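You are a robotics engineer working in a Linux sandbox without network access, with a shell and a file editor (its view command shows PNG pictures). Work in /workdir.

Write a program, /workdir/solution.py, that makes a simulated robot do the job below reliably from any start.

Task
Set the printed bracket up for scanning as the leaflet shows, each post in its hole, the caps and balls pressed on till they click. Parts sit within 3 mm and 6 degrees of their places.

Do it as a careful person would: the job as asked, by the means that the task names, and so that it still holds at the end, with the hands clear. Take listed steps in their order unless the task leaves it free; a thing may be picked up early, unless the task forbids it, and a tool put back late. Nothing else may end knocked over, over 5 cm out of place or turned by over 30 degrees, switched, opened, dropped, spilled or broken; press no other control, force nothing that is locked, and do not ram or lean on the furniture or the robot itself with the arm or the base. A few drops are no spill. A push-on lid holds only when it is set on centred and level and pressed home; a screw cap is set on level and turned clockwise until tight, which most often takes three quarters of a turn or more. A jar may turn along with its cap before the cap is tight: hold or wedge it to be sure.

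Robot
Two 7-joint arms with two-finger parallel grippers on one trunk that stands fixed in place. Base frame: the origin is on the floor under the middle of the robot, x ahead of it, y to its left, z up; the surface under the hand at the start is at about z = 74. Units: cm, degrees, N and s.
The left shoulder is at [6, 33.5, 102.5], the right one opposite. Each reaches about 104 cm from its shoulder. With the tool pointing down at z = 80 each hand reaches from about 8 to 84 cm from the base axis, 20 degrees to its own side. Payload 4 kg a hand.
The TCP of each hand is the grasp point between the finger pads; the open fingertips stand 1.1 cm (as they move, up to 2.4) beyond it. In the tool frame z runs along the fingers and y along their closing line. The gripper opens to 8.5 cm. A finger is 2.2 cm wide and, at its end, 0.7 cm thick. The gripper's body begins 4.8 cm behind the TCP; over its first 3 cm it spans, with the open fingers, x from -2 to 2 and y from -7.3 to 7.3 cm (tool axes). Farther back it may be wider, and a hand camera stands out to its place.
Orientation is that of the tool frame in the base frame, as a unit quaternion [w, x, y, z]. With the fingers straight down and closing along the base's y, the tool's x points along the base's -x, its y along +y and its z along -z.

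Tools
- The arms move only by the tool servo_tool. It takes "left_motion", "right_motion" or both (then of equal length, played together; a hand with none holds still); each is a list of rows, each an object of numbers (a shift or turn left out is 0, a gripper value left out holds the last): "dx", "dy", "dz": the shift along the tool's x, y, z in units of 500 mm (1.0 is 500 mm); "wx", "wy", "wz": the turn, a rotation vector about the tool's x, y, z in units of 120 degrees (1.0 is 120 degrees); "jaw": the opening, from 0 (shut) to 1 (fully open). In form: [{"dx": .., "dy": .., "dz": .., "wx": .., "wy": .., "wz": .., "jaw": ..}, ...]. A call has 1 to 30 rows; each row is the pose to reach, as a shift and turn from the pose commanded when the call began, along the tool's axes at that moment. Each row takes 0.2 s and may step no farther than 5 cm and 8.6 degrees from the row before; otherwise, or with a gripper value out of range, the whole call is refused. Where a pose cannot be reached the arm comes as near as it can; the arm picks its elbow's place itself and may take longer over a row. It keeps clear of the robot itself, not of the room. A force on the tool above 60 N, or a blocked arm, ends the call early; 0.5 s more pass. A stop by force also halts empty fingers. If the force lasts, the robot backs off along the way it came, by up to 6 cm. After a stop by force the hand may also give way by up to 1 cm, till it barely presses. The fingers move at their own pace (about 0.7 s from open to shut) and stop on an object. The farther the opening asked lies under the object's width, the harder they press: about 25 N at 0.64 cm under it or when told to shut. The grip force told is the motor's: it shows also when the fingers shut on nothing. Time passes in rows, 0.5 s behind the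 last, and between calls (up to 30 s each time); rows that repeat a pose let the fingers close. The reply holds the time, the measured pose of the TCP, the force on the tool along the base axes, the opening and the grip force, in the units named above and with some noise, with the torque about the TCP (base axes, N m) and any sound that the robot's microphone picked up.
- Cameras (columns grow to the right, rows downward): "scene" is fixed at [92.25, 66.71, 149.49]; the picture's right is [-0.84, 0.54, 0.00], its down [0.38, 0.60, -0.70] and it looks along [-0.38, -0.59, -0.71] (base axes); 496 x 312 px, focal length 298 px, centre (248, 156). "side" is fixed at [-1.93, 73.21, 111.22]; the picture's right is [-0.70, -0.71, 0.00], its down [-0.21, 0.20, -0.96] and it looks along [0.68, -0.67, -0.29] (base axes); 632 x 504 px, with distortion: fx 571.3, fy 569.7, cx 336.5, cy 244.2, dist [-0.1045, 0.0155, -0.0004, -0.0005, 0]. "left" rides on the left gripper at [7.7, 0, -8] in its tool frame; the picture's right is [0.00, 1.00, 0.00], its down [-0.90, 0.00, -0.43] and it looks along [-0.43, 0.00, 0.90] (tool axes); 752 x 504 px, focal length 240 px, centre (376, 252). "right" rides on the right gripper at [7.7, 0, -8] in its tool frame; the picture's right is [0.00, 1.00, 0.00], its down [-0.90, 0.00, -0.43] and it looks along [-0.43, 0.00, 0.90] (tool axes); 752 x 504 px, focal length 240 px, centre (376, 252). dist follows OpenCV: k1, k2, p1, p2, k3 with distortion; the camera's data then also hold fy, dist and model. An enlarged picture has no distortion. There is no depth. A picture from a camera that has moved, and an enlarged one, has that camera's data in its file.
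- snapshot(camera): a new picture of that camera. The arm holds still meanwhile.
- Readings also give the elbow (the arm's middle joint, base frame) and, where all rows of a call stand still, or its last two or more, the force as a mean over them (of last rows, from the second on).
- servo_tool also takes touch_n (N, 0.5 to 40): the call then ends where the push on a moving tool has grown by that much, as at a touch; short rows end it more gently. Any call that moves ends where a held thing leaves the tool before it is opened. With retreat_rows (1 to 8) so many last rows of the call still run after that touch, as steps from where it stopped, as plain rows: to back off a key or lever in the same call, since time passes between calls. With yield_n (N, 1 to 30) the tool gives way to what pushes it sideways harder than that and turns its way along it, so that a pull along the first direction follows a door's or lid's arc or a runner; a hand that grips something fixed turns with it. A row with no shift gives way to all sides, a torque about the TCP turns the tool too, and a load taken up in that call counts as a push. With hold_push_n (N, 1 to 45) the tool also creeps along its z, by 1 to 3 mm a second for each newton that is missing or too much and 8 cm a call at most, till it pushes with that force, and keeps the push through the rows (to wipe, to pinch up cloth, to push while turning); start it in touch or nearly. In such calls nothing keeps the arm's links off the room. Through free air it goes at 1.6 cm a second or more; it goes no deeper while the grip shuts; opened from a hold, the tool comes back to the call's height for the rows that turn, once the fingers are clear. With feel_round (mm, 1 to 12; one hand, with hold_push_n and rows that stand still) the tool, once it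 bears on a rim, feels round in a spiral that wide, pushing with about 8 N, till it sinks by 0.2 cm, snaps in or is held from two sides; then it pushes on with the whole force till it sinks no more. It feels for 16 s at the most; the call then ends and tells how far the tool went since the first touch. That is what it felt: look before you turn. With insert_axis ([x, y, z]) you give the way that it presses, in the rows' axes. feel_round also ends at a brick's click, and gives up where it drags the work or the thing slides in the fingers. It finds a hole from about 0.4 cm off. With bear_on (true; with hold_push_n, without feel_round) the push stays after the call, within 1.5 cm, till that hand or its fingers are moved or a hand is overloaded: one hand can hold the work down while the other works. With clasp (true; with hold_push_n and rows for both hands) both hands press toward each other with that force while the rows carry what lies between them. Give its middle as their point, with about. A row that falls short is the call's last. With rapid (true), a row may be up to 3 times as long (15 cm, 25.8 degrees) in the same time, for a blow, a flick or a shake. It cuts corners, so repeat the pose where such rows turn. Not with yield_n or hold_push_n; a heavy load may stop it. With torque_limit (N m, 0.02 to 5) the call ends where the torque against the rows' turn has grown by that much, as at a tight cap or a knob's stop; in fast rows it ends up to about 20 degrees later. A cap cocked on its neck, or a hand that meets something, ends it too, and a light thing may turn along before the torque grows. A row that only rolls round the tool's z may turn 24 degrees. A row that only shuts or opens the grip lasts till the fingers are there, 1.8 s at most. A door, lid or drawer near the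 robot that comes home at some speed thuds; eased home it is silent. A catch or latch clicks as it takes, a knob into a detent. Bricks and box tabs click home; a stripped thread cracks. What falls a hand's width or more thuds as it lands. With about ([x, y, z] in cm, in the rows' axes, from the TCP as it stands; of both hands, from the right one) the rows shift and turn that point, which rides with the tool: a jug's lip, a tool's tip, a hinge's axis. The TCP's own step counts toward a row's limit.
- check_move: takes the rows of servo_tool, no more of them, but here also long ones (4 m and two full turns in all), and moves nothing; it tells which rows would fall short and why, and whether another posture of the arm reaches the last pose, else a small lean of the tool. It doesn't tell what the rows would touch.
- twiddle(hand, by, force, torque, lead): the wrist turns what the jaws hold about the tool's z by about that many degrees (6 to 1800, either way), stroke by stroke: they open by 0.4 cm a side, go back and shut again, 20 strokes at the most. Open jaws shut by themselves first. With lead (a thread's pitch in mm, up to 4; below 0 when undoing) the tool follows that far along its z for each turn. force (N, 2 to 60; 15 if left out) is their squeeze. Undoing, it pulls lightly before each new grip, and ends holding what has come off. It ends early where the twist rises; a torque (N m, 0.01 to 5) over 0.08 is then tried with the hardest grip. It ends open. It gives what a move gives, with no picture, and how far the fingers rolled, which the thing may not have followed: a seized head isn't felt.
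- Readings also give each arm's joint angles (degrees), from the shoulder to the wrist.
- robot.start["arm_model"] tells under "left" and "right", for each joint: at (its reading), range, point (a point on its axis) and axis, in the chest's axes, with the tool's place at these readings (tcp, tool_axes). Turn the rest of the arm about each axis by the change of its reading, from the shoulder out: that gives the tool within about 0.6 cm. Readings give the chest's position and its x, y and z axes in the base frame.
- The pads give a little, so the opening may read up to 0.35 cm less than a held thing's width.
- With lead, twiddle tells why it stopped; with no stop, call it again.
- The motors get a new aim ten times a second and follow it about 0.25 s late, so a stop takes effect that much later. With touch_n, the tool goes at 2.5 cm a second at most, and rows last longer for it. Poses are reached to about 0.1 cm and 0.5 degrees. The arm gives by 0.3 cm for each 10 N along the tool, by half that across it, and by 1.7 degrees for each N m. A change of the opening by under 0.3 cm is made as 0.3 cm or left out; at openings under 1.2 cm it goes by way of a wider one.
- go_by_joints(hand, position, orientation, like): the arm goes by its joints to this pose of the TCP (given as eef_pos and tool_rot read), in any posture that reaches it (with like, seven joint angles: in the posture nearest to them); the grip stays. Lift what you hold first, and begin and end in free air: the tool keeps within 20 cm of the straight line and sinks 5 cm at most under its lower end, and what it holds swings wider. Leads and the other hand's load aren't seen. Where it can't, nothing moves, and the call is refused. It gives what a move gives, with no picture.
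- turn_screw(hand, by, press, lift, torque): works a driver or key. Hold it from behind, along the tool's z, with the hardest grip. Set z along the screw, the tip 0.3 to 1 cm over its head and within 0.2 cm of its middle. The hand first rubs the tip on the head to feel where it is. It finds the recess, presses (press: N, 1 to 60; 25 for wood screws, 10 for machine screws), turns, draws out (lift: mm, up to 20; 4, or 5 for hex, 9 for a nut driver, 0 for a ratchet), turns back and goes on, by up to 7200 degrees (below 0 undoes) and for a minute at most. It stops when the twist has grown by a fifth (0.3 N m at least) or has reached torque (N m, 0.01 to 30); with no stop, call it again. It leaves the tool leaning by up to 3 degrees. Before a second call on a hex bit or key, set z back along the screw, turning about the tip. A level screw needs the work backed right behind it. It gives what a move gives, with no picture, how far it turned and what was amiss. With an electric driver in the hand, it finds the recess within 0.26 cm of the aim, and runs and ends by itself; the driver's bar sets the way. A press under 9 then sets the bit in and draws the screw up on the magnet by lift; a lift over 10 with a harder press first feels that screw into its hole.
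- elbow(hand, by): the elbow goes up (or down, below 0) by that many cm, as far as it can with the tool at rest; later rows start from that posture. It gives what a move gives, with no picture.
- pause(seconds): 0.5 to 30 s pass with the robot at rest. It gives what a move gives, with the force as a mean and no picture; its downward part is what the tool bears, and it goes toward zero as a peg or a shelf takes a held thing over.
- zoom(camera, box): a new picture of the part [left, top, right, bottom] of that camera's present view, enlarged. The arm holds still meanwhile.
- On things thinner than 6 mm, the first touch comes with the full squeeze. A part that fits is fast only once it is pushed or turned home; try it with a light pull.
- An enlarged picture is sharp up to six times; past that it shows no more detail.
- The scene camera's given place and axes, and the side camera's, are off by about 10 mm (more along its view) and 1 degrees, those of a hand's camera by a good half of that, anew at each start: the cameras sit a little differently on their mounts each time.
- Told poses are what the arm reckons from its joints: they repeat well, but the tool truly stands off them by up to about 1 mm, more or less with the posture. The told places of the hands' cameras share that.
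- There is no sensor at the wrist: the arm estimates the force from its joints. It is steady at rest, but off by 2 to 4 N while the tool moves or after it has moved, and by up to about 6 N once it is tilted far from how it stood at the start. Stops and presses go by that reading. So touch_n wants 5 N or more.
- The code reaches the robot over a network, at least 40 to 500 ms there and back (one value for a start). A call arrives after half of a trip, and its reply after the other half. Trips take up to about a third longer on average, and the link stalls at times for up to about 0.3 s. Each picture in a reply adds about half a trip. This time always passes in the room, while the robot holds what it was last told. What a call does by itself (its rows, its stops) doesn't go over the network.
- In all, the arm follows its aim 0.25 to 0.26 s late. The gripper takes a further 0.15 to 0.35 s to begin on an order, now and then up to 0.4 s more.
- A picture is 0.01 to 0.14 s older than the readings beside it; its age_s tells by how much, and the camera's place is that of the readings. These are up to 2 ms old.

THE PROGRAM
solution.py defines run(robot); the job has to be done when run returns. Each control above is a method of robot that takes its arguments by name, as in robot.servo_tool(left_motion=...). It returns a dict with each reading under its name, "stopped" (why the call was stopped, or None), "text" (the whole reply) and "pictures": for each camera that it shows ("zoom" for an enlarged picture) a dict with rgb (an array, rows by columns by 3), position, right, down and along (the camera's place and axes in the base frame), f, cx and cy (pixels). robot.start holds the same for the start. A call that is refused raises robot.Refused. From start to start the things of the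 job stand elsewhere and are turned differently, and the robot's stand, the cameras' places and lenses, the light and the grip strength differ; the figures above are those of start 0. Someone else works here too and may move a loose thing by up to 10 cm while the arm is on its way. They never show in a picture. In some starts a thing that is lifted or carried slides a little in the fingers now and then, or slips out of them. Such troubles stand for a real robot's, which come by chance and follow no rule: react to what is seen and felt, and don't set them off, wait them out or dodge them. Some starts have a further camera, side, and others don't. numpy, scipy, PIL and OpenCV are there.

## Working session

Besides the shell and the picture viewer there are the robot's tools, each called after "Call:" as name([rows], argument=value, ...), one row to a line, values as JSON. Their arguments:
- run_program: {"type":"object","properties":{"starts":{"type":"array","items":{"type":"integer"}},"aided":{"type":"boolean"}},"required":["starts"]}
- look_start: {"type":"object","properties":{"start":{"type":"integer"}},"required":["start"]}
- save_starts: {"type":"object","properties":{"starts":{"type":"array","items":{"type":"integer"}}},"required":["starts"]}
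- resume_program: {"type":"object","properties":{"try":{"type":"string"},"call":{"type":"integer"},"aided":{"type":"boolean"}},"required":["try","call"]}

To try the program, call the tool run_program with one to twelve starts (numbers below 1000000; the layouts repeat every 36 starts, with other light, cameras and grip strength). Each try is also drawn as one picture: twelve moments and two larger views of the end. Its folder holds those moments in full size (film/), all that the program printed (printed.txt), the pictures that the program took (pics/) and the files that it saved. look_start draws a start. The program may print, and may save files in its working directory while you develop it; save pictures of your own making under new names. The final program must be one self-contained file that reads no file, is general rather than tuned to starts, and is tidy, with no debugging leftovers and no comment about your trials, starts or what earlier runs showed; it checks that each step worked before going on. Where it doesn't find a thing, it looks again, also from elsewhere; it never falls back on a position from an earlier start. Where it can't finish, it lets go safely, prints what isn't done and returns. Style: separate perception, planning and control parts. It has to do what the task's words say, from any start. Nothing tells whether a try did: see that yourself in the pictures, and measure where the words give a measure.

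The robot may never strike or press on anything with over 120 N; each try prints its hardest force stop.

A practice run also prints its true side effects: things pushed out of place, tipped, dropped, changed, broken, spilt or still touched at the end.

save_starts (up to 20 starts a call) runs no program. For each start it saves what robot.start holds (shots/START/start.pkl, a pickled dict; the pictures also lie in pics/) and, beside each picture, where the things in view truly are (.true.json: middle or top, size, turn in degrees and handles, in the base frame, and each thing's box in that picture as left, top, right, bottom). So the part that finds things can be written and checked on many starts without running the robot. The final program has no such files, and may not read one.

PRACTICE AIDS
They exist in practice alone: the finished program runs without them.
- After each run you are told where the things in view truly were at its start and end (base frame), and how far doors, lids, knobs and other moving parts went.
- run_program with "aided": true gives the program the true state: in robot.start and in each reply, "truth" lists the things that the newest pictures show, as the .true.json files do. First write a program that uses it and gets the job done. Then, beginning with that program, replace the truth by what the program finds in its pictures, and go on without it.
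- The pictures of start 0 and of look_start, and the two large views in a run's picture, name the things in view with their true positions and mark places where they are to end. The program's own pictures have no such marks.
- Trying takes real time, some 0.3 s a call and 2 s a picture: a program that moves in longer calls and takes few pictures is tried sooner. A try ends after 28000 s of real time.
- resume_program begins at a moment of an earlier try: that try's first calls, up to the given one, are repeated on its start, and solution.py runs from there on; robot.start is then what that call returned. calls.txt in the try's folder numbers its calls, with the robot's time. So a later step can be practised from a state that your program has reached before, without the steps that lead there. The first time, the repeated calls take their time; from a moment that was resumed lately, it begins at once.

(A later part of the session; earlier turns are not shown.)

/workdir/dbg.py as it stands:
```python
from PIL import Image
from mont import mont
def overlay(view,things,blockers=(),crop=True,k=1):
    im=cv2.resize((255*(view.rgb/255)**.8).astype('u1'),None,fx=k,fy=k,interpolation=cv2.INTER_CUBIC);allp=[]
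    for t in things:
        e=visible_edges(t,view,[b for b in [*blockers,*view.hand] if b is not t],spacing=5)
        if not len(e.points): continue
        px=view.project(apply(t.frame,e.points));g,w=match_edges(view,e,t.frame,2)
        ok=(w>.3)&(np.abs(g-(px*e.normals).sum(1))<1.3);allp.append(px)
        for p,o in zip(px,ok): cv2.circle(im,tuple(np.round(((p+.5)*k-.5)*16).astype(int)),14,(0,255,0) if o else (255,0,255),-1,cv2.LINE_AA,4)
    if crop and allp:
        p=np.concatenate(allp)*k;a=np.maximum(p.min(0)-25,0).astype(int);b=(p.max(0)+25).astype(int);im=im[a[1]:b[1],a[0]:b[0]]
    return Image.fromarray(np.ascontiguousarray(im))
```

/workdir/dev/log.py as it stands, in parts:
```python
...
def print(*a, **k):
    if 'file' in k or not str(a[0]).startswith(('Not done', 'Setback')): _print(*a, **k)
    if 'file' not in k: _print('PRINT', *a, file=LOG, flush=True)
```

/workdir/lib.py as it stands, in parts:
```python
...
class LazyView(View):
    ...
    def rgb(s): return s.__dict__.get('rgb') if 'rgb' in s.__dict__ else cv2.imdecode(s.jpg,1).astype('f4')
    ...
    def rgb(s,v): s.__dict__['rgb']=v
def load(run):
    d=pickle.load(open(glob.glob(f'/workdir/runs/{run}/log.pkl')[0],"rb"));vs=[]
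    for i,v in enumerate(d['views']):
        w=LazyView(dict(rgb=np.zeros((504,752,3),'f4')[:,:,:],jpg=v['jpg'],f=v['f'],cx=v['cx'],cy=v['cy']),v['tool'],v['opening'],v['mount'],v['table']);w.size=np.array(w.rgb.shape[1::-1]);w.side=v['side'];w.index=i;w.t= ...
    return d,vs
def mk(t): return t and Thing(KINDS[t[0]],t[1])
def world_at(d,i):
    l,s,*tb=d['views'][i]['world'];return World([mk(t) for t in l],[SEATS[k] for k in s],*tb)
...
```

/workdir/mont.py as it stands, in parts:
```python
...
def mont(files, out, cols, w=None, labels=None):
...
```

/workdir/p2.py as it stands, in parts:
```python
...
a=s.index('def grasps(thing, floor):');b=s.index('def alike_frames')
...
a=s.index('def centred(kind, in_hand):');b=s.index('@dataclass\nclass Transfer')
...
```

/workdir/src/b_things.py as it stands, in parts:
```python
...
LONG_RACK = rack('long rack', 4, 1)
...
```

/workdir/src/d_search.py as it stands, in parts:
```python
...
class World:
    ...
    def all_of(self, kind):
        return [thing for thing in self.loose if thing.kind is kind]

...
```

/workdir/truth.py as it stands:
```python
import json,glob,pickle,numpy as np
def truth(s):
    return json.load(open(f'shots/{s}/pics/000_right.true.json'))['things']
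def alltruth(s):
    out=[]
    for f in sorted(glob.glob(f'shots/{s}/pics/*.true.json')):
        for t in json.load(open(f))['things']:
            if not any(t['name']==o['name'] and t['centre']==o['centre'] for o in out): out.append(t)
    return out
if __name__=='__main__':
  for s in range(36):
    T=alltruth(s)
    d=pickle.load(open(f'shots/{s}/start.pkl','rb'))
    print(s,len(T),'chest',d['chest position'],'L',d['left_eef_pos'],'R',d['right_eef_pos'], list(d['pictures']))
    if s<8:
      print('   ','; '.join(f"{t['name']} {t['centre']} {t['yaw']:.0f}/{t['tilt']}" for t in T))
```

```bash
cd /workdir && cat src/f_control.py
```

```text
# =============================================================================
# Control
# =============================================================================

GIVE = 0.08   # how far the arm gives for each newton of a downward push
SPLAY = 0.2   # the share of that by which it also gives away from its shoulder


class Setback(Exception):
    """A step did not work out; the job may try again."""


class Hand:
    """One arm with its gripper and camera."""

    def __init__(self, robot, side, readings, planner):
        self.robot, self.side, self.readings, self.planner = robot, side, readings, planner
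        picture = robot.start['pictures'][side]
        axes = Rotation.from_matrix(np.stack([picture[name] for name in ('right', 'down', 'along')], 1))
        self.mount = inverse(self.tool) @ pose(picture['position'], axes.as_matrix())
        self.table_colour = find_table_colour(View(picture, self.tool, self.opening, self.mount, None))
        self.first_view = self._view(picture)
        self.load = None       # the held part, with its frame in the tool's
        self.clicked = False   # whether a click was heard since the last push began

    @property
    def tool(self):
        w, x, y, z = self.readings[f'{self.side}_tool_rot']
        return pose(self.readings[f'{self.side}_eef_pos'], Rotation.from_quat([x, y, z, w]).as_matrix())

    @property
    def opening(self):
        return self.readings[f'{self.side}_width']

    @property
    def joints(self):
        return np.array(self.readings[f'{self.side}_joint angles'])

    @property
    def held(self):
        return Thing(self.load.kind, self.tool @ self.load.frame)

    def _view(self, picture):
        return View(picture, self.tool, self.opening, self.mount, self.table_colour)

    def look(self):
        view = self._view(self.robot.snapshot(camera=self.side)['pictures'][self.side])
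        if self.load:
            view.hand.append(self.held)
        return view

    def look_at(self, points, border):
        """An enlarged view of the points with a border of so many cm round them."""
        wide = self.first_view
        as_first = apply(wide.frame @ inverse(self.tool @ self.mount), points)
        pixels = np.clip(wide.project(as_first), 0, wide.size)
        low, high = pixels.min(0), pixels.max(0)
        share = np.max((high - low + 2 * border * wide.scale(as_first.mean(0))) / wide.size)
        size = np.clip(share, 1 / 6, 0.99) * wide.size
        corner = np.clip((low + high - size) / 2, 0.1, wide.size - size - 0.1)
        reply = self.robot.zoom(camera=self.side, box=[*corner.tolist(), *(corner + size).tolist()])
        return self._view(reply['pictures']['zoom'])

    def follow(self, poses, opening=None, aim=None, **options):
        """Go through the poses; returns whether the touch that the options ask for ended the move.

        aim is the commanded pose, if a force holds the tool off it.
        """
        while len(poses):
            steps = inverse(self.tool if aim is None else aim) @ np.asarray(poses[:30])
            turns = to_rotvec(steps[:, :3, :3])
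            count = max(np.argmax(np.append(np.linalg.norm(turns, axis=1) > 165, True)), 1)
            rows = [dict(zip(('dx', 'dy', 'dz', 'wx', 'wy', 'wz'), map(float, [*step[:3, 3] / 50, *spin / 120])))
                    for step, spin in zip(steps[:count], turns)]
            if opening is not None:
                rows[0]['jaw'] = float(np.clip(opening / JAW_SPAN, 0, 1))
            stopped = self._note(self.robot.servo_tool(**{f'{self.side}_motion': rows}, **options))
            if stopped and not options:
                raise Setback(f'the {self.side} hand was stopped: {stopped}')
            if stopped or not self.is_at(poses[count - 1]):
                return bool(stopped)
            poses, opening, aim = poses[count:], None, None
        return False

    def _note(self, reply):
        """Take in the readings and sounds of a move; returns why it was stopped, if it was."""
        self.readings.update(reply)
        self.clicked |= any(sound in reply['text'].partition('heard:')[2] for sound in ('snap', 'click'))
        self._check_load()
        return reply['stopped']

    def move(self, goal, opening=None, step=2.0, **options):
        """Go straight to a pose nearby."""
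        return self.follow([*blend(self.tool, goal, step=step), goal], opening, **options)

    def rise(self, height):
        self.move(shifted(self.tool, height * Z), step=1.5)

    def push(self, goal, force):
        """Go slowly down to a pose and on until that force is met there, and take the force off again."""
        outward = unit((goal[:3, 3] - self.planner.arms[self.side].shoulder) * [1, 1, 0])
        heights = np.arange(self.tool[2, 3] - goal[2, 3], -0.5 - force * GIVE, -0.2)[1:31]
        rows = [shifted(goal, height * Z + SPLAY * min(height, 0) * outward) for height in heights]
        self.clicked = False
        if not self.follow(rows, touch_n=force):
            self.follow([*blend(rows[-1], at_height(goal, self.tool[2, 3]), step=1.0)], aim=rows[-1])

    def feel_way_in(self):
        down = self.tool[:3, :3].T @ -Z
        self.follow([self.tool] * 3, hold_push_n=14, feel_round=3, insert_axis=down.tolist())

    def set_jaws(self, opening):
        self.follow([self.tool] * 4, opening)

    def grip(self, thing):
        """Shut the fingers on a thing that stands between them."""
        self.set_jaws(0)
        self.load = Thing(thing.kind, centred(thing.kind, inverse(self.tool) @ thing.frame))
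        self._check_load()

    def release(self):
        width, self.load = max(self.load.kind.width_as_held(self.load.frame), self.opening), None
        self.set_jaws(width + RELEASE_SPARE)

    def is_at(self, goal):
        miss = inverse(goal) @ self.tool
        return np.linalg.norm(miss[:3, 3]) < 0.6 and np.linalg.norm(to_rotvec(miss[:3, :3])) < 2.5

    def _check_load(self):
        """If the opening does not fit the part that should be held, let go and raise a setback."""
        if self.load and abs(self.opening - self.load.kind.width_as_held(self.load.frame)) > 0.5:
            name = self.load.kind.name
            self.release()
            raise Setback(f'the {name} is not in the fingers')

    def travel(self, goal, points, opening=None):
        """Go to a pose over whatever stands in between."""
        boxes = hand_boxes(max(self.opening, opening or 0))
        if self.load:
            corners = apply(self.load.frame, self.load.kind.corners)
            boxes = np.concatenate([boxes, [[corners.min(0), corners.max(0)]]])
        path = self.planner.route(self.side, self.tool, goal, self.joints[2], boxes, points)
        if path is not None:
            self.follow([*path, goal], opening)
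        if not self.is_at(goal):
            self._travel_by_joints(goal, opening)

    def _travel_by_joints(self, goal, opening):
        """Change the arm's posture high over the table on the way to the goal."""
        arm = self.planner.arms[self.side]
        self.move(arm.drawn_in(at_height(self.tool, HIGH)), opening)
        above = arm.drawn_in(at_height(goal, HIGH))
        x, y, z, w = Rotation.from_matrix(above[:3, :3]).as_quat().tolist()
        self._note(self.robot.go_by_joints(hand=self.side, position=above[:3, 3].tolist(), orientation=[w, x, y, z],
                                           like=arm.solve(above, 0)[0][0].tolist()))
        self.move(at_height(goal, max(goal[2, 3], TABLE_Z + 20)))
        self.move(goal)
        if not self.is_at(goal):
            raise Setback(f'the {self.side} hand did not reach its goal')
```

```bash
cd /workdir && cat src/g_job.py; cat dev/log.py dev/drop.py dev/full.py; cat ev.sh lg.sh
```

```text
# =============================================================================
# The job
# =============================================================================

HOVER = 7.0
TOUCH, SEATING_PUSH, CLICK_PUSH = 8.0, 14.0, 36.0
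ATTEMPTS = 10
LOOKOUTS = [(x, out * y, out * yaw) for out in SIDES.values()
            for x, y, yaw in ((48, 14, 0), (66, 14, 180), (70, 40, 180), (45, 42, 0), (62, 30, 90), (92, 32, 0))]


class Job:
    """Finds the parts and seats them one by one."""

    def __init__(self, robot):
        readings = dict(robot.start)
        self.planner = Planner(readings)
        self.hands = {side: Hand(robot, side, readings, self.planner) for side in SIDES}
        self.hand = self.hands['left']   # the hand at work
        self.world = World()
        self.origin = None               # where the held part was taken from
        self.clicked = set()             # the seats at which a click was heard
        self.troubles = (Setback, robot.Refused)

    # ---- getting about

    def use(self, side):
        """Work with this hand from now on, with the other one out of its way."""
        if self.hand.side != side and self.hand.load:
            return
        self.hand = self.hands[side]
        for other in self.hands.values():
            if other is not self.hand:
                self.park(other)

    def go(self, goal, opening=None):
        self.hand.travel(goal, obstacle_points(self.world.things()), opening)

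    def go_over(self, x, y, yaw, side):
        self.use(side)
        self.go(self.planner.lookout(self.hand.side, x, y, yaw), None if self.hand.load else JAW_SPAN)

    def park(self, hand):
        place = np.array([38.0, 52.0 * SIDES[hand.side], HIGH])
        if np.linalg.norm(hand.tool[:3, 3] - place) > 3:
            tools = pose(place, tool_axes(np.arange(0, 360, 15)))
            wrist = self.planner.arms[hand.side].solve(tools, 0)[0][:, 6]
            goal = tools[np.argmin(np.abs(wrist - np.clip(hand.joints[6], -110, 110)))]
            hand.travel(goal, obstacle_points(self.world.things()))

    # ---- finding things

    def wide_view(self):
        self.world.carried = self.hand.load and self.hand.load.kind
        return self.hand.look()

    def look_from(self, x, y, yaw, side=None):
        """A wide view from high over a place on the table."""
        self.go_over(x, y, yaw, side or ('left' if y > 0 else 'right'))
        return self.wide_view()

    def find_landmarks(self, views):
        """Find the leaflet and the plate roughly, in views whose cameras are not calibrated yet."""
        self.world = World()
        for kind in (LEAFLET, PLATE):
            found = [item for view in views for item in self.world.candidates(kind, 0, [view]) if item[0] > LIKELY]
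            self.world.loose += apart(found)[:1]

    def survey(self, attempt):
        """Calibrate both cameras on the plate and find everything on the table."""
        if attempt:
            self.find_landmarks([self.look_from(55, 14 * out, 60 * attempt) for out in SIDES.values()])
        else:
            self.find_landmarks([hand.first_view for hand in self.hands.values()])
        if not self.world.plate:
            raise Setback('the plate is not in sight')
        views = [view for side in SIDES for view in self.survey_side(side, 10 * attempt)]
        self.world = World([self.world.plate], table=find_table(views))
        self.world.search(views)

    def survey_side(self, side, spin):
        hand, out = self.hands[side], SIDES[side]
        x, y, _ = self.world.plate.centre
        stations = [(x - 3, y + 3 * out, 0), (x + 3, y + 2 * out, 90 * out), (x + 1, y + 12 * out, 180),
                    (70, 38 * out, 180), (58, 33 * out, 90 * out)]
        views = [self.look_from(x, y, yaw + spin, side) for x, y, yaw in stations] + [hand.first_view]
        result = calibrate(views, hand.mount)
        if not result:
            raise Setback(f'the {side} camera could not be calibrated')
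        hand.mount, plate = result
        self.world.plate.frame = plate.frame
        return views

    def seek(self, kind):
        """Look over the table, first from where the hand is and then from ever farther, for a thing of this kind."""
        x, y, _ = self.hand.tool[:3, 3]
        lookouts = [(x, y, 0), (x, y, 180)] + sorted(LOOKOUTS, key=lambda place: np.hypot(place[0] - x, place[1] - y))
        views = []
        while not self.world.all_of(kind):
            if len(views) == len(lookouts):
                self.world.search(views, [kind], FAINT)
                raise Setback(f'no {kind.name} is in sight')
            views.append(self.look_from(*lookouts[len(views)]))
            self.world.search(views[-1:])
            if len(views) > 1:
                self.world.search(views)

    def study(self, thing):
        """Look closely from three sides at a part that may have fallen."""
        side = 'left' if thing.centre[1] > 0 else 'right'
        views = []
        for yaw in (0, 90 * SIDES[side], 180):
            self.go_over(*(thing.centre - 5 * turn(Z, yaw) @ X)[:2], yaw, side)
            views.append(self.hand.look_at(thing.skin, 3))
        self.world.study(thing, views)

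    def close_view(self, seat):
        return self.hand.look_at(apply(seat.frame(self.world.plate), seat.kind.corners), 2.5)

    # ---- taking a part

    def approach(self, seat):
        """Hover over a part for the seat until a look from there bears the plan out."""
        for _ in range(6):
            self.seek(PLATE)
            self.seek(seat.kind)
            way = self.planner.way_to_seat(seat, self.world)
            if not way:
                self.shove(self.world.next_to_take(seat.kind)[0])
                raise Setback(f'there is no way to take a {seat.kind.name}')
            thing, planned = way.thing, way.thing.frame
            self.use(way.side)
            self.go(shifted(way.grasp, HOVER * Z), way.opening)
            self.world.update(self.wide_view(), thing)
            if thing in self.world.loose and self.world.refind(thing, self.hand.look_at(thing.skin, 1.5)):
                shift, angle = difference(thing.kind, planned, thing.frame)
                way.grasp = follow_thing(way.grasp, thing, planned)
                points = obstacle_points(self.world.without(thing).things())
                if shift < 1 and angle < 10 and self.planner.crowding(way.grasp, way.opening, points) < np.inf:
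                    return way
        raise Setback(f'the {seat.kind.name} does not stay where it was seen')

    def shove(self, thing):
        """If a part is known to lie where the fingers cannot get round it, shove it into the open."""
        way = thing.astray and self.planner.shoving(thing, self.world)
        if way:
            side, start, end = way
            self.use(side)
            self.go(shifted(start, 4 * Z), 0)
            if not self.hand.move(start, touch_n=TOUCH):
                self.world.loose.remove(thing)
                self.hand.move(end, step=0.5, touch_n=TOUCH)

    def pick(self, way):
        hand, thing, planned = self.hand, way.thing, way.thing.frame
        hand.move(shifted(way.grasp, (HOVER - 1.5) * Z))
        if hand.move(way.grasp, touch_n=TOUCH):
            raise Setback(f'the hand met something over the {thing.kind.name}')
        in_sight = self.world.refind(thing, hand.look_at(thing.skin, 1.5))
        shift, angle = difference(thing.kind, planned, thing.frame)
        if not in_sight or shift > 0.4 or angle > 15:
            raise Setback(f'the {thing.kind.name} is not between the fingers')
        self.world.loose.remove(thing)
        self.origin = thing.frame
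        hand.grip(thing)
        hand.rise(3.0)

    def fetch(self, seat):
        """Get a part for the seat into a hand, by way of stopovers where it lies badly."""
        for _ in range(4):
            way = self.approach(seat)
            self.pick(way)
            if way.stopover is None:
                return
            self.set_down(way.stopover)
        raise Setback(f'the {seat.kind.name} does not come to lie well')

    # ---- putting a part down

    def tool_for(self, goals):
        """The best pose of the tool for bringing the held part to one of the goal frames."""
        part, points = self.hand.load, obstacle_points(self.world.things())
        _, tool = self.planner.placing(self.hand.side, part.kind, part.frame, goals, points)
        if tool is None:
            raise Setback(f'the {part.kind.name} cannot be put in place as it is held')
        return tool

    def set_down(self, goals):
        """Put the held part down in one of the goal frames."""
        hand = self.hand
        goal = self.tool_for(goals)
        self.go(shifted(goal, 3 * Z))
        hand.move(shifted(goal, 1.5 * Z), step=1.0)
        hand.push(goal, TOUCH)
        hand.release()
        hand.rise(HOVER)
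        self.world.search([self.wide_view()])

    def put_back(self):
        """Put the held part where it came from, or else on a free spot."""
        kind = self.hand.load.kind
        try:
            self.set_down(alike_frames(kind, self.origin))
        except Setback:
            if not self.hand.load:
                raise
            frames = [frame for spot in self.planner.free_spots(kind, self.world, 3) for tilt in kind.tilts
                      for frame in resting_frames(kind, tilt, spot)]
            self.set_down(np.concatenate([alike_frames(kind, frame) for frame in frames]))

    def sight_seat(self, seat):
        """From one close view of the held part and its seat: the pose of the tool that would seat it."""
        hand = self.hand
        view = hand.look_at(np.array([*hand.held.skin, *apply(seat.frame(self.world.plate), seat.kind.corners)]), 2.5)
        held = find_in_hand(hand.held, view)
        if not held:
            raise Setback(f'the {seat.kind.name} does not show in the fingers')
        hand.load.frame = inverse(hand.tool) @ held.frame
        plate = find_plate_nearby(self.world, view, [held]) or self.world.plate
        return nearest_alike(seat.kind, seat.frame(plate), held.frame) @ inverse(hand.load.frame)

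    def line_up(self, seat):
        """Hold the part straight over its seat; returns the pose of the tool that would seat it."""
        hand, above = self.hand, (seat.kind.entry + 2.0) * Z
        for _ in range(4):
            self.seek(PLATE)
            frame = seat.frame(self.world.plate)
            self.go(shifted(self.tool_for(alike_frames(seat.kind, frame)), above))
            self.world.update(self.wide_view(), self.world.plate)
            if self.world.plate and difference(seat.kind, frame, seat.frame(self.world.plate))[0] < 1:
                goal = self.sight_seat(seat)
                if hand.is_at(shifted(goal, above)):
                    return goal
        raise Setback(f'the {seat.kind.name} does not stay lined up')

    def insert(self, seat):
        """Bring the held part down into its seat and let go of it there."""
        hand, kind = self.hand, seat.kind
        goal = self.line_up(seat)
        hand.move(shifted(goal, (kind.entry + 0.3) * Z), step=1.0)
        hand.push(goal, SEATING_PUSH)
        if not hand.clicked and hand.tool[2, 3] > goal[2, 3] + (0.6 if kind.clicks else 0.3):
            hand.feel_way_in()
        if kind.clicks and hand.clicked:
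            self.clicked.add(seat)
        else:
            miss = (self.sight_seat(seat) @ hand.load.frame)[:3, 3] - hand.held.frame[:3, 3]
            if np.linalg.norm(miss[:2]) > 0.6 or miss[2] < -0.6:
                raise Setback(f'the {kind.name} did not go into its seat')
        hand.release()
        hand.rise(HOVER)

    def check_seat(self, seat):
        """See whether the seat holds its part; one that stands there askew counts as loose."""
        thing = find_on_seat(self.world, seat, self.close_view(seat))
        self.world.seated = [other for other in self.world.seated if other is not seat]
        if thing and sits_on(seat, thing, self.world.plate):
            self.world.seated.append(seat)
            return True
        self.clicked.discard(seat)
        self.world.loose += [thing] if thing else []
        return False

    def press_home(self, seat):
        """Press a cap or ball from above with shut fingertips until it clicks or takes the full push twice."""
        way = self.planner.pressing(seat, self.world, self.hand.side)
        if not way:
            raise Setback(f'there is no way to press on the {seat.kind.name}')
        side, goal = way
        self.use(side)
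        self.go(shifted(goal, 3 * Z), 0)
        for _ in range(2):
            self.hand.move(shifted(goal, 0.8 * Z), step=1.0)
            self.hand.push(goal, CLICK_PUSH)
            if self.hand.clicked:
                self.clicked.add(seat)
                break
        self.hand.move(shifted(goal, 3 * Z), seat.kind.width + 2)

    # ---- the steps in their order

    def place(self, seat, attempt):
        if attempt:
            self.back_off(seat)
        if self.hand.load and attempt % 3 == 2:
            self.put_back()
        if seat not in self.world.seated:
            if not self.hand.load:
                for thing in self.world.next_to_take(seat.kind) if attempt % 2 else ():
                    if not self.world.in_hole(thing):
                        self.study(thing)
                self.fetch(seat)
            self.insert(seat)
            if not self.check_seat(seat):
                raise Setback(f'the {seat.kind.name} does not stand on its seat')
        if seat.kind.clicks and seat not in self.clicked:
            self.press_home(seat)
            if not self.check_seat(seat):
                raise Setback(f'the {seat.kind.name} came off under the push')

    def lift_clear(self):
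        tool = self.hand.tool
        if tool[2, 3] < TABLE_Z + 18:
            self.hand.move(at_height(tool, min(tool[2, 3] + HOVER, TABLE_Z + 20)), step=1.5)

    def back_off(self, seat):
        """After a setback, lift the hand clear and see how things stand; a lost part may have fallen into its seat."""
        self.lift_clear()
        view, plate = self.wide_view(), self.world.plate
        if plate and self.world.missing(seat.kind) > 0:
            if np.linalg.norm((seat.frame(plate) - self.hand.tool)[:2, 3]) < 6:
                self.check_seat(seat)
        self.world.update(view)

    def inspect(self, attempt):
        """Look the fixture over; a topmost part that shows on its seat from no side counts as not seated."""
        doubtful = [seat for seat in self.world.seated if seat.kind in (CAP, DRUM, BALL)]
        self.seek(PLATE)
        plate = self.world.plate
        for yaw in (0, 180, 90):
            if doubtful:
                self.look_from(*plate.centre[:2], yaw + 20 * attempt)
                view = self.hand.look_at(obstacle_points([plate, *self.world.seated_things()]), 0)
                doubtful = [seat for seat in doubtful
                            if not ((thing := find_on_seat(self.world, seat, view)) and sits_on(seat, thing, plate))]
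        self.world.seated = [seat for seat in self.world.seated if seat not in doubtful]
        self.clicked -= set(doubtful)

    def withdraw(self, attempt):
        """Put down what is still held and take the hands clear."""
        self.lift_clear()
        if self.hand.load:
            self.put_back()
        for hand in self.hands.values():
            self.park(hand)

    def persist(self, step, *details):
        """Try a step until it works; returns whether it did."""
        for attempt in range(ATTEMPTS):
            try:
                step(*details, attempt)
                return True
            except self.troubles as trouble:
                print(f'Setback: {trouble}.')
        return False

    def assemble(self):
        """Seat the parts in the leaflet's order, as far as that works, and once more what the last look misses."""
        for _ in range(2):
            for seat in SEATS:
                if seat not in self.world.seated and not self.persist(self.place, seat):
                    return
            self.persist(self.inspect)
            if len(self.world.seated) == len(SEATS):
                return

    def report(self):
        for number, step in enumerate(LEAFLET_STEPS, 1):
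            for seat in step:
                if seat not in self.world.seated:
                    print(f'Not done: step {number}, a {seat.kind.name} is not on its seat.')
                elif seat.kind.clicks and seat not in self.clicked:
                    print(f'Not sure: step {number}, a {seat.kind.name} was pressed on, but no click was heard.')
        print(f'{len(self.world.seated)} of {len(SEATS)} parts are on their seats.')


def run(robot):
    job = Job(robot)
    try:
        if job.persist(job.survey):
            job.assemble()
    finally:
        job.persist(job.withdraw)
        job.report()


# ---- development only
import pickle, time, traceback, sys
np.set_printoptions(precision=2, suppress=True, linewidth=200)
VIEWS, EVENTS = [], []
T0 = time.time()
LOG = open('log.txt', 'w')
def log(*a):
    print(*a, file=LOG, flush=True)
def wrap_method(cls, name, after):
    old = getattr(cls, name)
    def new(*a, **k):
        r = old(*a, **k); after(r, *a, **k); return r
    setattr(cls, name, new)
def wrap_function(name, after):
    old = globals()[name]
    def new(*a, **k):
        r = old(*a, **k); after(r, *a, **k); return r
    globals()[name] = new
def _v(r, hand, picture):
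    r.index = len(VIEWS)
    VIEWS.append(dict(side=hand.side, jpg=cv2.imencode('.jpg', np.asarray(picture['rgb'], 'u1'), [cv2.IMWRITE_JPEG_QUALITY, 99, cv2.IMWRITE_JPEG_SAMPLING_FACTOR, cv2.IMWRITE_JPEG_SAMPLING_FACTOR_444])[1], f=picture['f'], cx=picture['cx'], cy=picture['cy'], tool=r.tool, opening=hand.opening, mount=hand.mount, table=hand.table_colour, t=hand.readings['t'],
                      world=_w(JOB[0].world) if JOB else None, load=_t(getattr(hand, 'load', None))))
    log(f"  view {r.index} {hand.side[0]} f{picture['f']:.0f}")
JOB = []
def _t(t): return t and (t.kind.name, t.frame.copy())
def _w(w): return [_t(t) for t in w.loose], [SEATS.index(s) for s in w.seated], w.table
wrap_method(Hand, '_view', _v)
REPLY = [None]
_note = Hand._note
def note(self, reply):
    REPLY[0] = reply
    if self.load and abs(reply[self.side + '_width'] - self.load.kind.width) > .5: log('    LOST', reply[self.side + '_eef_pos'], reply[self.side + '_width'], reply['stopped'], reply['text'].partition('heard:')[2][:40])
    return _note(self, reply)
Hand._note = note
def _f(r, hand, poses, opening=None, aim=None, **o):
    r = REPLY[0]
    g = np.asarray(poses[-1]); e = hand.tool[:3, 3] - g[:3, 3]
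    sound = [l for l in r['text'].split('\n') if not any(l.startswith(p) for p in ('t:', 'left', 'right', 'chest'))]
    sound = [l.split(';')[0].replace('the force on the tool changed by as much as was asked', 'TOUCH').replace('(left hand)', '').replace('(right hand)', '') for l in sound]
    o = {k: v for k, v in o.items() if k != 'insert_axis'}
    log(f"    t{r['t']:.0f} {hand.side[0]} n{len(poses)} {o or ''} at{hand.tool[:3, 3]} e{e} r{np.linalg.norm(to_rotvec(g[:3, :3].T @ hand.tool[:3, :3])):.1f} w{hand.opening} g{r[hand.side + '_grip_force']} F{r[hand.side + '_ft_force']}", *sound)
wrap_method(Hand, 'follow', _f)
wrap_method(Hand, '_travel_by_joints', lambda r, hand, goal, opening: log('    BY JOINTS', hand.side, goal[:3, 3], hand.joints))
def _d(a, b, axes=np.eye(3)):
    return f"{axes.T @ (b.centre - a.centre)} rot{axes.T @ to_rotvec(b.frame[:3, :3] @ a.frame[:3, :3].T)}"
LAST = []
wrap_function('fit', lambda r, *a, **k: LAST.append(r[1]))
def _h(r, held, view):
    EVENTS.append(('hand', view.index, _t(held), _t(r)))
    log('  in hand', held.kind.name, r and _d(held, r, view.tool[:3, :3]), 'sup' + '/'.join(f'{x:.2f}' for x in LAST[-5:]))
wrap_function('find_in_hand', _h)
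def _p(r, world, view, held=()):
    plate = world.plate
    EVENTS.append(('plate', view.index, _t(plate), _t(r)))
    log('  plate', r and _d(plate, r), f'sup{LAST[-1]:.2f}')
wrap_function('find_plate_nearby', _p)
def _s(r, world, seat, view):
    t = Thing(seat.kind, seat.frame(world.plate))
    EVENTS.append(('seat', view.index, _t(t), _t(r)))
    log('  on seat', seat.kind.name, r and _d(t, r), f'sup{LAST[-2]:.2f}/{LAST[-1]:.2f}')
wrap_function('find_on_seat', _s)
_refind = World.refind
def refind(self, thing, view):
    old = Thing(thing.kind, thing.frame); r = _refind(self, thing, view)
    EVENTS.append(('refind', view.index, _t(old), _t(thing) if r else None))
    log('  refind', thing.kind.name, old.centre, _d(old, thing) if r else 'GONE', f'merit{MERIT[-2]:.2f}/{MERIT[-1]:.2f}')
    return r
World.refind = refind
MERIT = []
wrap_method(World, 'appraise', lambda r, *a, **k: MERIT.append(r[0]))
wrap_function('right_way_round', lambda r, thing, view, b: r is not thing and log('  FLIPPED', LAST[-2:]))
wrap_method(Job, '__init__', lambda r, job, robot: JOB.append(job))
_search = World.search
def search(self, views, *a, **k):
    old = list(self.loose); _search(self, views, *a, **k)
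    new = [f'{t.kind.name}{t.centre.round(1)}/{t.tilt:.0f}' for t in self.loose if t not in old]
    if new: log('  found', *new, 'missing', [k.name for k in SURROUNDINGS + PARTS if self.missing(k)])
World.search = search
_place = Job.place
def place(self, seat, attempt):
    log(f'SEAT {SEATS.index(seat)} {seat.kind.name} #{attempt} real {time.time() - T0:.0f}'); _place(self, seat, attempt)
Job.place = place
def dump(job):
    pickle.dump(dict(views=VIEWS, events=EVENTS, mounts={s: h.mount for s, h in job.hands.items()}, world=_w(job.world)), open('log.pkl', 'wb'))
wrap_method(Planner, 'way_to_seat', lambda r, *a: log('  way', r and f"{r.side} cost{r.cost:.1f} tilt{angle_between(r.grasp[:3, 2], -Z):.0f} at{r.grasp[:3, 3]} open{r.opening:.1f} {'' if r.stopover is None else 'STOPOVER'}"))
wrap_method(Planner, 'shoving', lambda r, P, thing, w: log('  SHOVE', thing.centre, r and (r[0], r[1][:3, 3], r[2][:3, 3])))
_study = World.study
def study(self, thing, views):
    old = list(self.loose); _study(self, thing, views)
    new = [t for t in self.loose if t not in old]
    for v in views: EVENTS.append(('study', v.index, _t(thing), _t(new[0]) if new else None))
    log('  STUDY', thing.kind.name, thing.centre, round(thing.tilt), '->', [(t.centre, round(t.tilt)) for t in new], f'{max(MERIT[-25:]):.2f}')
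World.study = study
_print = print
def print(*a, **k):
    if 'file' in k or not str(a[0]).startswith(('Not done', 'Setback')): _print(*a, **k)
    if 'file' not in k: _print('PRINT', *a, file=LOG, flush=True)
RNG = np.random.default_rng()
DROP = {'armed': False}
DROP_SEATS = range(16)
_follow = Hand.follow
def follow(self, poses, opening=None, aim=None, **o):
    if DROP['armed'] and self.load and len(poses) > 8 and not o:
        DROP['armed'] = False
        poses = np.asarray(poses)
        far = np.linalg.norm(poses[:, :2, 3] - poses[-1, :2, 3], axis=1)
        d = RNG.uniform(0, 14)
        k = int(np.clip(np.argmax(far <= d) - 2, 1, len(poses) - 3))
        first = max(k - 8, 0)
        if first: _follow(self, poses[:first])
        steps = inverse(self.tool) @ poses[first:k + 5]
        rows = [dict(zip(('dx', 'dy', 'dz', 'wx', 'wy', 'wz'), map(float, [*s[:3, 3] / 50, *to_rotvec(s[:3, :3]) / 120]))) for s in steps]
        rows[k - first]['jaw'] = (self.load.kind.width + 0.6) / JAW_SPAN
        log('  DROP', self.load.kind.name, round(d, 1), poses[k + 2][:3, 3])
        self.readings.update(self.robot.servo_tool(**{f'{self.side}_motion': rows}))
        self.release()
        raise Setback('dropped on purpose')
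    return _follow(self, poses, opening, aim, **o)
Hand.follow = follow
DONE = set()
_line_up = Job.line_up
def line_up(self, seat):
    if SEATS.index(seat) in DROP_SEATS and seat not in DONE:
        DONE.add(seat); DROP['armed'] = True
    try:
        return _line_up(self, seat)
    finally:
        DROP['armed'] = False
Job.line_up = line_up
def assemble(self):
    for i, seat in enumerate(SEATS):
        if seat.kind is BALL and SEATS[i - 3] not in self.world.seated: continue
        if not self.persist(self.place, seat):
            print('FAILED', i, seat.kind.name)
            self.persist(self.withdraw)
            if i < 7: return
    self.persist(self.inspect)
Job.assemble = assemble
ATTEMPTS = 8
_run = run
def run(robot):
    try:
        _run(robot)
    except Exception:
        print(traceback.format_exc())
    print('real', round(time.time() - T0))
    dump(JOB[0])
#!/bin/bash
# ev.sh run [from-pattern]
grep -E "DROP|PRINT (Set|FAIL)|STUDY|SHOVE|LOST|BY JOINTS" runs/$1/log.txt | grep -v purpose | sed 's/PRINT Setback: //; s/np.float64//g; s/array//g; s/  */ /g; s/\[ /[/g; s/stopped in row.*//; s/\([0-9]\.[0-9]\)[0-9]/\1/g' | cut -c1-110 | tr '\n' ';' ; echo
#!/bin/bash
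# lg.sh run pattern before after
cut -c1-${W:-185} runs/$1/log.txt | tr '\n' '|' | sed 's/\(view [0-9]* [lr] f[0-9]*\)|/\1/g' | tr '|' '\n' | sed 's/  */ /g; s/\[ /[/g' | grep -m${M:-1} -B$3 -A$4 -E "$2"
```

```bash
cd /workdir && cat lib.py | head -80; ls runs | tail -12; cat tstudy.py
```

```text
import glob,json,pickle,time,sys,os
for f in sorted(glob.glob('/workdir/src/*.py')): exec(compile(open(f).read(),f,'exec'))
exec(open('/workdir/dbg.py').read())
from truth import alltruth
np.set_printoptions(precision=2,suppress=True,linewidth=200)
def q2R(q): return Rotation.from_quat([q[1],q[2],q[3],q[0]]).as_matrix()
NAMES={'hole plate':PLATE,'rest post':REST_POST,'clamp post':CLAMP_POST,'printed bracket':BRACKET,'clamp strap':STRAP,'long stem':LONG_STEM,'short stem':SHORT_STEM,'target drum':DRUM,'clamp cap':CAP,'reference ball':BALL}
def mid(t): c=t.kind.corners;return apply(t.frame,(c.min(0)+c.max(0))/2)
def compare(world,s,tol=1.):
    out=[];used=[]
    for t in alltruth(s%36):
        c=world.all_of(NAMES[t['name']]);d=[np.linalg.norm(mid(x)-t['centre']) for x in c]
        if not d or min(d)>tol: out.append(f"MISS {t['name']} {t['centre']} {min(d) if d else -1:.1f}")
        else: used.append(min(d))
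    return out,used
def draw(view,things,k=1):
    im=np.ascontiguousarray(cv2.resize(view.rgb.astype('u1'),None,fx=k,fy=k))
    for t in things:
        e=visible_edges(t,view,view.hand,spacing=3)
        for p in view.project(apply(t.frame,e.points)): cv2.circle(im,tuple(np.round((p+.5)*k-.5).astype(int)),0,(255,0,255),-1)
    return Image.fromarray(im)
KINDS={k.name:k for k in SURROUNDINGS+PARTS}
class LazyView(View):
    def __init__(s,p,*a):
        View.__init__(s,p,*a);del s.__dict__['rgb'];s.jpg=p['jpg']
    @property
    def rgb(s): return s.__dict__.get('rgb') if 'rgb' in s.__dict__ else cv2.imdecode(s.jpg,1).astype('f4')
    @rgb.setter
    def rgb(s,v): s.__dict__['rgb']=v
def load(run):
    d=pickle.load(open(glob.glob(f'/workdir/runs/{run}/log.pkl')[0],"rb"));vs=[]
    for i,v in enumerate(d['views']):
        w=LazyView(dict(rgb=np.zeros((504,752,3),'f4')[:,:,:],jpg=v['jpg'],f=v['f'],cx=v['cx'],cy=v['cy']),v['tool'],v['opening'],v['mount'],v['table']);w.size=np.array(w.rgb.shape[1::-1]);w.side=v['side'];w.index=i;w.t=v['t'];vs.append(w)
    return d,vs
def mk(t): return t and Thing(KINDS[t[0]],t[1])
def world_at(d,i):
    l,s,*tb=d['views'][i]['world'];return World([mk(t) for t in l],[SEATS[k] for k in s],*tb)
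def show(run,idx,out='v/a.png',cols=3,w=500,raw=False):
    d,vs=load(run);ims=[]
    for i in idx:
        th=[mk(e[3] or e[2]) for e in d['events'] if e[1]==i];W=world_at(d,i)
        ims.append(overlay(vs[i],[] if raw else th,[t for t in th if t.kind is not PLATE]+W.seated_things(),crop=False))
    mont(ims,out,cols,w,labels=list(idx))
def crops(items,out='v/a.png',cols=4,size=300):
    ims=[];cache={}
    for r,i,*name in items:
        if r not in cache: cache[r]=load(r)
        d,vs=cache[r];v=vs[i]
        for e in d['events']:
            if e[1]==i and e[0]!='plate' and (not name or e[2][0]==name[0]):
                t=mk(e[3] or e[2]);k=max(1,int(60/v.scale(t.centre)))
                im=overlay(v,[t],k=k);im.thumbnail((size,size));s=size/max(im.size);ims.append((im.resize((int(im.width*s),int(im.height*s))),f'{r[-2:]}:{i}'))
    mont([a for a,b in ims],out,cols,labels=[b for a,b in ims])
016_start15
016_start16
016_start17
016_start18
016_start19
016_start20
017_start15
017_start16
017_start17
017_start18
017_start19
017_start20
from lib import *
cases=[('015_start11',[146,148,150],'strap'),('015_start12',[138,140,142],'cap'),('015_start12',[220,222,224],'long stem'),('015_start13',[188,190,192],'cap'),('015_start13',[188,190,192],'target drum'),('015_start13',[228,230,232],'long stem'),('015_start14',[161,163,165],'cap'),('015_start14',[252,254,256],'long stem')]
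ims=[];out={}
_ap=World.appraise;L=[]
def ap(self,*a,**k):
    r=_ap(self,*a,**k);L.append((k.get('askew',False),r[0],r[1]));return r
World.appraise=ap
sel=list(map(int,sys.argv[1:])) or range(len(cases))
for n in sel:
    r,idx,name=cases[n]
    d,vs=load(r);W=world_at(d,idx[0]);views=[vs[i] for i in idx]
    for v in views: v.__dict__['rgb']=cv2.imdecode(v.jpg,1).astype('f4')
    ts=sorted(W.all_of(KINDS[name]),key=lambda t:np.linalg.norm(t.centre-W.plate.centre))
    if not ts: W.search(views,[KINDS[name]]);ts=W.all_of(KINDS[name])
    if not ts: print(r,name,'none');continue
    t=ts[0];L.clear();t0=time.time();W.study(t,views);s=W.loose[-1]
    print(n,r[-2:],name,t.centre,round(t.tilt),'->',s.kind.name,s.centre,round(s.tilt),f'{time.time()-t0:.0f}s','askew',sorted([(round(m,2),round(x.tilt)) for a,m,x in L if a])[::-1][:4],'rest',sorted([(round(m,2),round(x.tilt)) for a,m,x in L if not a])[::-1][:3],flush=True)
    out[n]=([(x.kind.name,x.frame) for x in W.loose],[SEATS.index(q) for q in W.seated],r)
    for v in views:
        im=overlay(v,[s],W.things(),k=2);im.thumbnail((260,260));q=260/max(im.size);ims.append(im.resize((int(im.width*q),int(im.height*q))))
mont(ims,'v/a.png',6)
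pickle.dump(out,open('study.pkl','wb'))
```

```bash
cd /workdir && for s in 15 18; do grep -nE "STUDY|SEAT|found" runs/017_start$s/log.txt | tail -42 | sed 's/np.float64//g; s/array//g; s/  */ /g' | cut -c1-170; echo; done
```

```text
28: found leaflet[85.8 -1.1 78.4]/0 wide rack[54.5 30.1 75.8]/0 long rack[ 53.3 -24.7 75.8]/0 bracket[66.4 27. 74.8]/0 strap[ 74.7 -16.1 74.5]/0 rest post[65.3 47.3 76.1]
29:SEAT 0 rest post #0 real 142
47:SEAT 0 rest post #1 real 181
53: found rest post[62.8 21.3 75.1]/90 missing []
60: STUDY rest post [47.74 23.13 76.1 ] 0 -> [(([47.79, 23.08, 76.12]), 0)] 0.87
67: STUDY rest post [46.92 39.68 76.1 ] 0 -> [(([46.99, 39.57, 76.11]), 0)] 0.92
77: STUDY rest post [62.82 21.29 75.1 ] 90 -> [(([62.84, 21.22, 75.08]), 90)] 0.92
106:SEAT 1 rest post #0 real 332
123:SEAT 1 rest post #1 real 357
129: found rest post[55.9 10.9 78.2]/0 missing []
136: STUDY rest post [55.88 10.86 78.22] 0 -> [(([55.86, 10.93, 78.12]), 0)] 0.91
165:SEAT 2 rest post #0 real 449
188: found rest post[39.2 -0.6 75.1]/90 missing []
205:SEAT 2 rest post #1 real 541
213: found rest post[63.2 6.3 77.2]/90 missing []
216:SEAT 2 rest post #2 real 558
220:SEAT 2 rest post #3 real 560
228: STUDY rest post [63.23 6.29 77.18] 90 -> [(([63.21, 6.32, 77.14]), 90)] 0.87
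252: found rest post[37.9 -0. 75.1]/90 missing []
288:SEAT 3 clamp post #0 real 728
305:SEAT 3 clamp post #1 real 750
320: STUDY clamp post [78.73 38.13 76.5 ] 0 -> [(([78.7 , 38.07, 76.54]), 0)] 0.91
349:SEAT 4 clamp post #0 real 817
352: found clamp post[59.1 4.9 77. ]/90 missing []
371: found clamp post[38.1 0. 74.9]/90 missing []
389:SEAT 4 clamp post #1 real 879
395: found clamp post[56.3 0.6 77. ]/90 missing []
406: STUDY clamp post [56.27 0.6 76.97] 90 -> [(([55.19, -1.62, 75.26]), 74)] 0.91
410:SEAT 4 clamp post #2 real 921
415:SEAT 4 clamp post #3 real 942
424: STUDY clamp post [55.19 -1.62 75.26] 74 -> [(([55.37, -1.63, 74.97]), 69)] 0.39
428:SEAT 4 clamp post #4 real 990
433:SEAT 4 clamp post #5 real 1015
441: STUDY clamp post [55.37 -1.63 74.97] 69 -> [(([55.32, -1.61, 75.01]), 68)] 0.38
445:SEAT 4 clamp post #6 real 1061
450:SEAT 4 clamp post #7 real 1085
458: STUDY clamp post [55.32 -1.61 75.01] 68 -> [(([55.21, -1.46, 75.85]), 87)] 0.37

1173: STUDY long stem [67.37 -1.2 76.82] 93 -> [(([67.37, -1.48, 76.62]), 89)] 0.75
1192: found long stem[44.1 0.1 74.8]/93 missing []
1226:SEAT 12 long stem #0 real 2749
1230: found long stem[ 55.9 -28.3 80. ]/0 missing []
1242: found long stem[ 56.1 -28.3 80. ]/0 missing []
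1247: found long stem[70. -5.7 76.8]/93 missing []
1252: found long stem[ 52.5 -31.3 74.8]/93 missing []
1255:SEAT 12 long stem #1 real 2804
1267: STUDY long stem [ 52.5 -31.27 74.81] 93 -> [(([ 56.07, -28.36, 80.04]), 0)] 0.58
1272: found long stem[65.4 -4.9 76.8]/93 missing []
1275:SEAT 12 long stem #2 real 2872
1280:SEAT 12 long stem #3 real 2876
1288: STUDY long stem [65.38 -4.87 76.82] 93 -> [] 0.54
1291: found long stem[ 55.8 -28.2 80. ]/0 missing []
1300: found long stem[ 56.1 -28.4 80. ]/0 missing []
1305: found long stem[69.9 -5.7 76.8]/93 missing []
1312: found long stem[ 55.8 -28.2 80. ]/0 missing []
1324: found long stem[ 56.1 -28.4 80. ]/0 missing []
1329: found long stem[65.2 -5. 76.8]/93 missing []
1332:SEAT 12 long stem #4 real 3036
1337:SEAT 12 long stem #5 real 3078
1345: STUDY long stem [65.24 -4.96 76.83] 93 -> [] 0.58
1348: found long stem[ 55.9 -28.3 80. ]/0 missing []
1357: found long stem[ 56.1 -28.4 80. ]/0 missing []
1362: found long stem[70. -5.6 76.8]/93 missing []
1369: found long stem[ 55.9 -28.2 80. ]/0 missing []
1381: found long stem[ 56.1 -28.4 80. ]/0 missing []
1386: found long stem[70. -5.6 76.8]/93 missing []
1392:SEAT 12 long stem #6 real 3240
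1395: found long stem[61.9 20.8 76.8]/93 missing []
1398:SEAT 12 long stem #7 real 3244
1407: STUDY long stem [61.89 20.78 76.82] 93 -> [(([59.85, 23.73, 74.31]), 90)] 0.62
1413:SEAT 13 ball #0 real 3307
1430:SEAT 13 ball #1 real 3339
1436: found ball[60.8 0.7 77.4]/76 missing []
1444: STUDY ball [60.8 0.67 77.42] 76 -> [(([61.03, 0.29, 77.15]), 81)] 0.71
1467: found ball[44.8 -0.4 75.4]/76 missing []
1505:SEAT 14 ball #0 real 3496
1523:SEAT 14 ball #1 real 3525
1532: STUDY ball [ 82.87 -24.82 75.4 ] 76 -> [(([ 82.89, -24.76, 75.4 ]), 76)] 0.69
1551: found ball[46.9 -0. 75.4]/76 missing ['ball']
1556: found ball[ 48.4 -23.5 75.4]/76 missing []
```

```bash
cd /workdir && sed -n 1226,1256p runs/017_start18/log.txt | sed 's/  */ /g' | cut -c1-190; sed -n 1,30p runs/017_start18/log.txt | grep found | cut -c1-900
```

```text
SEAT 12 long stem #0 real 2749
 t2073 l n24 at[ 37.95 51.96 101.94] e[-0.05 -0.04 -0.06] r0.6 w2.16 g0.2 F[-2.9, -0.6, 1.2]
 t2080 r n27 at[59.69 -3.56 97.99] e[ 0.01 0. -0.01] r0.1 w8.47 g0.0 F[-1.4, -1.7, -0.5]
 view 313 r f240
 found long stem[ 55.9 -28.3 80. ]/0 missing []
 way right cost2.4 tilt30 at[ 56.21 -28.85 81.15] open3.1 
 t2085 r n16 at[ 56.13 -28.91 88.09] e[-0.08 -0.06 -0.06] r0.4 w3.08 g0.0 F[0.4, -1.0, 1.7]
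 view 314 r f240
 refind long stem [ 55.88 -28.28 80. ] GONE merit0.14/0.22
 t2088 r n8 at[ 56.15 -28.82 102.07] e[0.02 0.09 0.07] r0.4 w8.51 g0.1 F[0.3, 0.5, 0.0]
 t2093 r n4 at[ 56.07 -28.91 97.94] e[-0.06 0. -0.06] r0.4 w8.51 g0.1 F[-0.9, -1.1, 0.1]
 t2094 r n2 at[ 56.19 -28.92 98.01] e[ 0.06 -0.01 0.01] r0.2 w8.51 g0.0 F[-1.6, -0.4, -0.9]
 BY JOINTS right [ 56.13 -28.91 98. ] [ 0.1 29.9 -7.3 79.1 3.8 71.5 172.4]
 view 315 r f240
 t2104 r n38 at[ 56.22 -28.87 98.03] e[0.09 0.04 0.03] r0.3 w8.51 g0.0 F[0.4, -2.0, 0.5]
 view 316 r f240
 found long stem[ 56.1 -28.3 80. ]/0 missing []
 way right cost2.3 tilt30 at[ 55.94 -28.98 81.15] open3.1 
 t2110 r n19 at[ 55.9 -28.96 88.17] e[-0.04 0.02 0.02] r0.2 w3.08 g0.0 F[0.4, -0.5, -0.4]
 view 317 r f240
 refind long stem [ 56.11 -28.34 80. ] GONE merit0.29/0.31
 found long stem[70. -5.7 76.8]/93 missing []
 way right cost6.2 tilt11 at[69.97 -5.94 78.12] open3.1 STOPOVER
 t2121 r n21 at[69.91 -5.92 85.24] e[-0.06 0.02 0.12] r0.1 w3.08 g0.1 F[-0.6, -1.6, 0.4]
 view 318 r f240
 refind long stem [70.01 -5.69 76.83] GONE merit0.21/0.00
 found long stem[ 52.5 -31.3 74.8]/93 missing []
 way None
PRINT Setback: there is no way to take a long stem.
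SEAT 12 long stem #1 real 2804
 t2124 r n6 at[69.93 -5.99 92.24] e[ 0.02 -0.07 0. ] r0.0 w3.08 g0.0 F[-0.4, -0.5, -1.6]
  found leaflet[91.3  1.5 78.4]/0 wide rack[59.5 30.  75.8]/0 long rack[ 56.  -26.   75.8]/0 bracket[45.5 16.9 74.8]/0 strap[48.4 -8.4 74.5]/0 rest post[70.  35.8 76.1]/0 rest post[79.1 31.8 76.1]/0 rest post[45.2  5.7 76.1]/0 short stem[ 70.7 -11.6  76.9]/0 clamp post[45.8 36.8 76.5]/0 clamp post[72.6 25.3 76.5]/0 long stem[ 55.9 -28.3  80. ]/0 long stem[ 56.2 -19.1  80. ]/0 target drum[ 76.1 -32.2  76. ]/0 cap[84.7 34.5 74.8]/0 cap[58.4 43.2 74.8]/0 ball[ 43.3 -24.1  75.4]/76 ball[ 66.8 -34.7  75.4]/76 ball[ 82.9 -24.8  75.4]/76 missing []
```

```bash
cd /workdir && grep -n "refind long stem \[ 5[56]" runs/017_start18/log.txt | sed 's/  */ /g'| cut -c1-150 | head; python -c "
from lib import *
d,vs=load('017_start18');ims=[]
for i in (313,314,317):
    W=world_at(d,i);v=vs[i]
    th=[mk(e[3] or e[2]) for e in d['events'] if e[1]==i]
    ims.append(Image.fromarray(v.rgb.astype('u1')) if i==313 else overlay(v,th+W.all_of(LONG_RACK),[],crop=False))
    print(i,[t.kind.name for t in W.loose])
mont(ims,'v/a.png',2,700)
"
```

```text
1148: refind long stem [ 56.21 -19.12 80. ] [ 0.14 -0.03 0. ] rot[0. 0. 0.] merit0.38/0.38
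1150: refind long stem [ 56.35 -19.15 80. ] [-0.01 -0.02 0. ] rot[0. 0. 0.] merit0.42/0.42
1154: refind long stem [ 56.33 -19.17 80. ] [-0.02 -0.05 0.01] rot[0. 0. 0.] merit0.56/0.56
1196: refind long stem [ 55.86 -28.26 80. ] GONE merit0.32/0.33
1234: refind long stem [ 55.88 -28.28 80. ] GONE merit0.14/0.22
1246: refind long stem [ 56.11 -28.34 80. ] GONE merit0.29/0.31
1271: refind long stem [ 56.07 -28.36 80.04] GONE merit0.29/0.28
1295: refind long stem [ 55.82 -28.25 80. ] GONE merit0.16/0.22
1304: refind long stem [ 56.06 -28.36 80. ] GONE merit0.32/0.32
1316: refind long stem [ 55.83 -28.24 80. ] GONE merit0.19/0.24
313 ['hole plate', 'leaflet', 'wide rack', 'long rack', 'ball', 'ball', 'ball']
314 ['hole plate', 'leaflet', 'wide rack', 'long rack', 'ball', 'ball', 'ball', 'long stem']
317 ['hole plate', 'leaflet', 'wide rack', 'long rack', 'ball', 'ball', 'ball', 'long stem']
```

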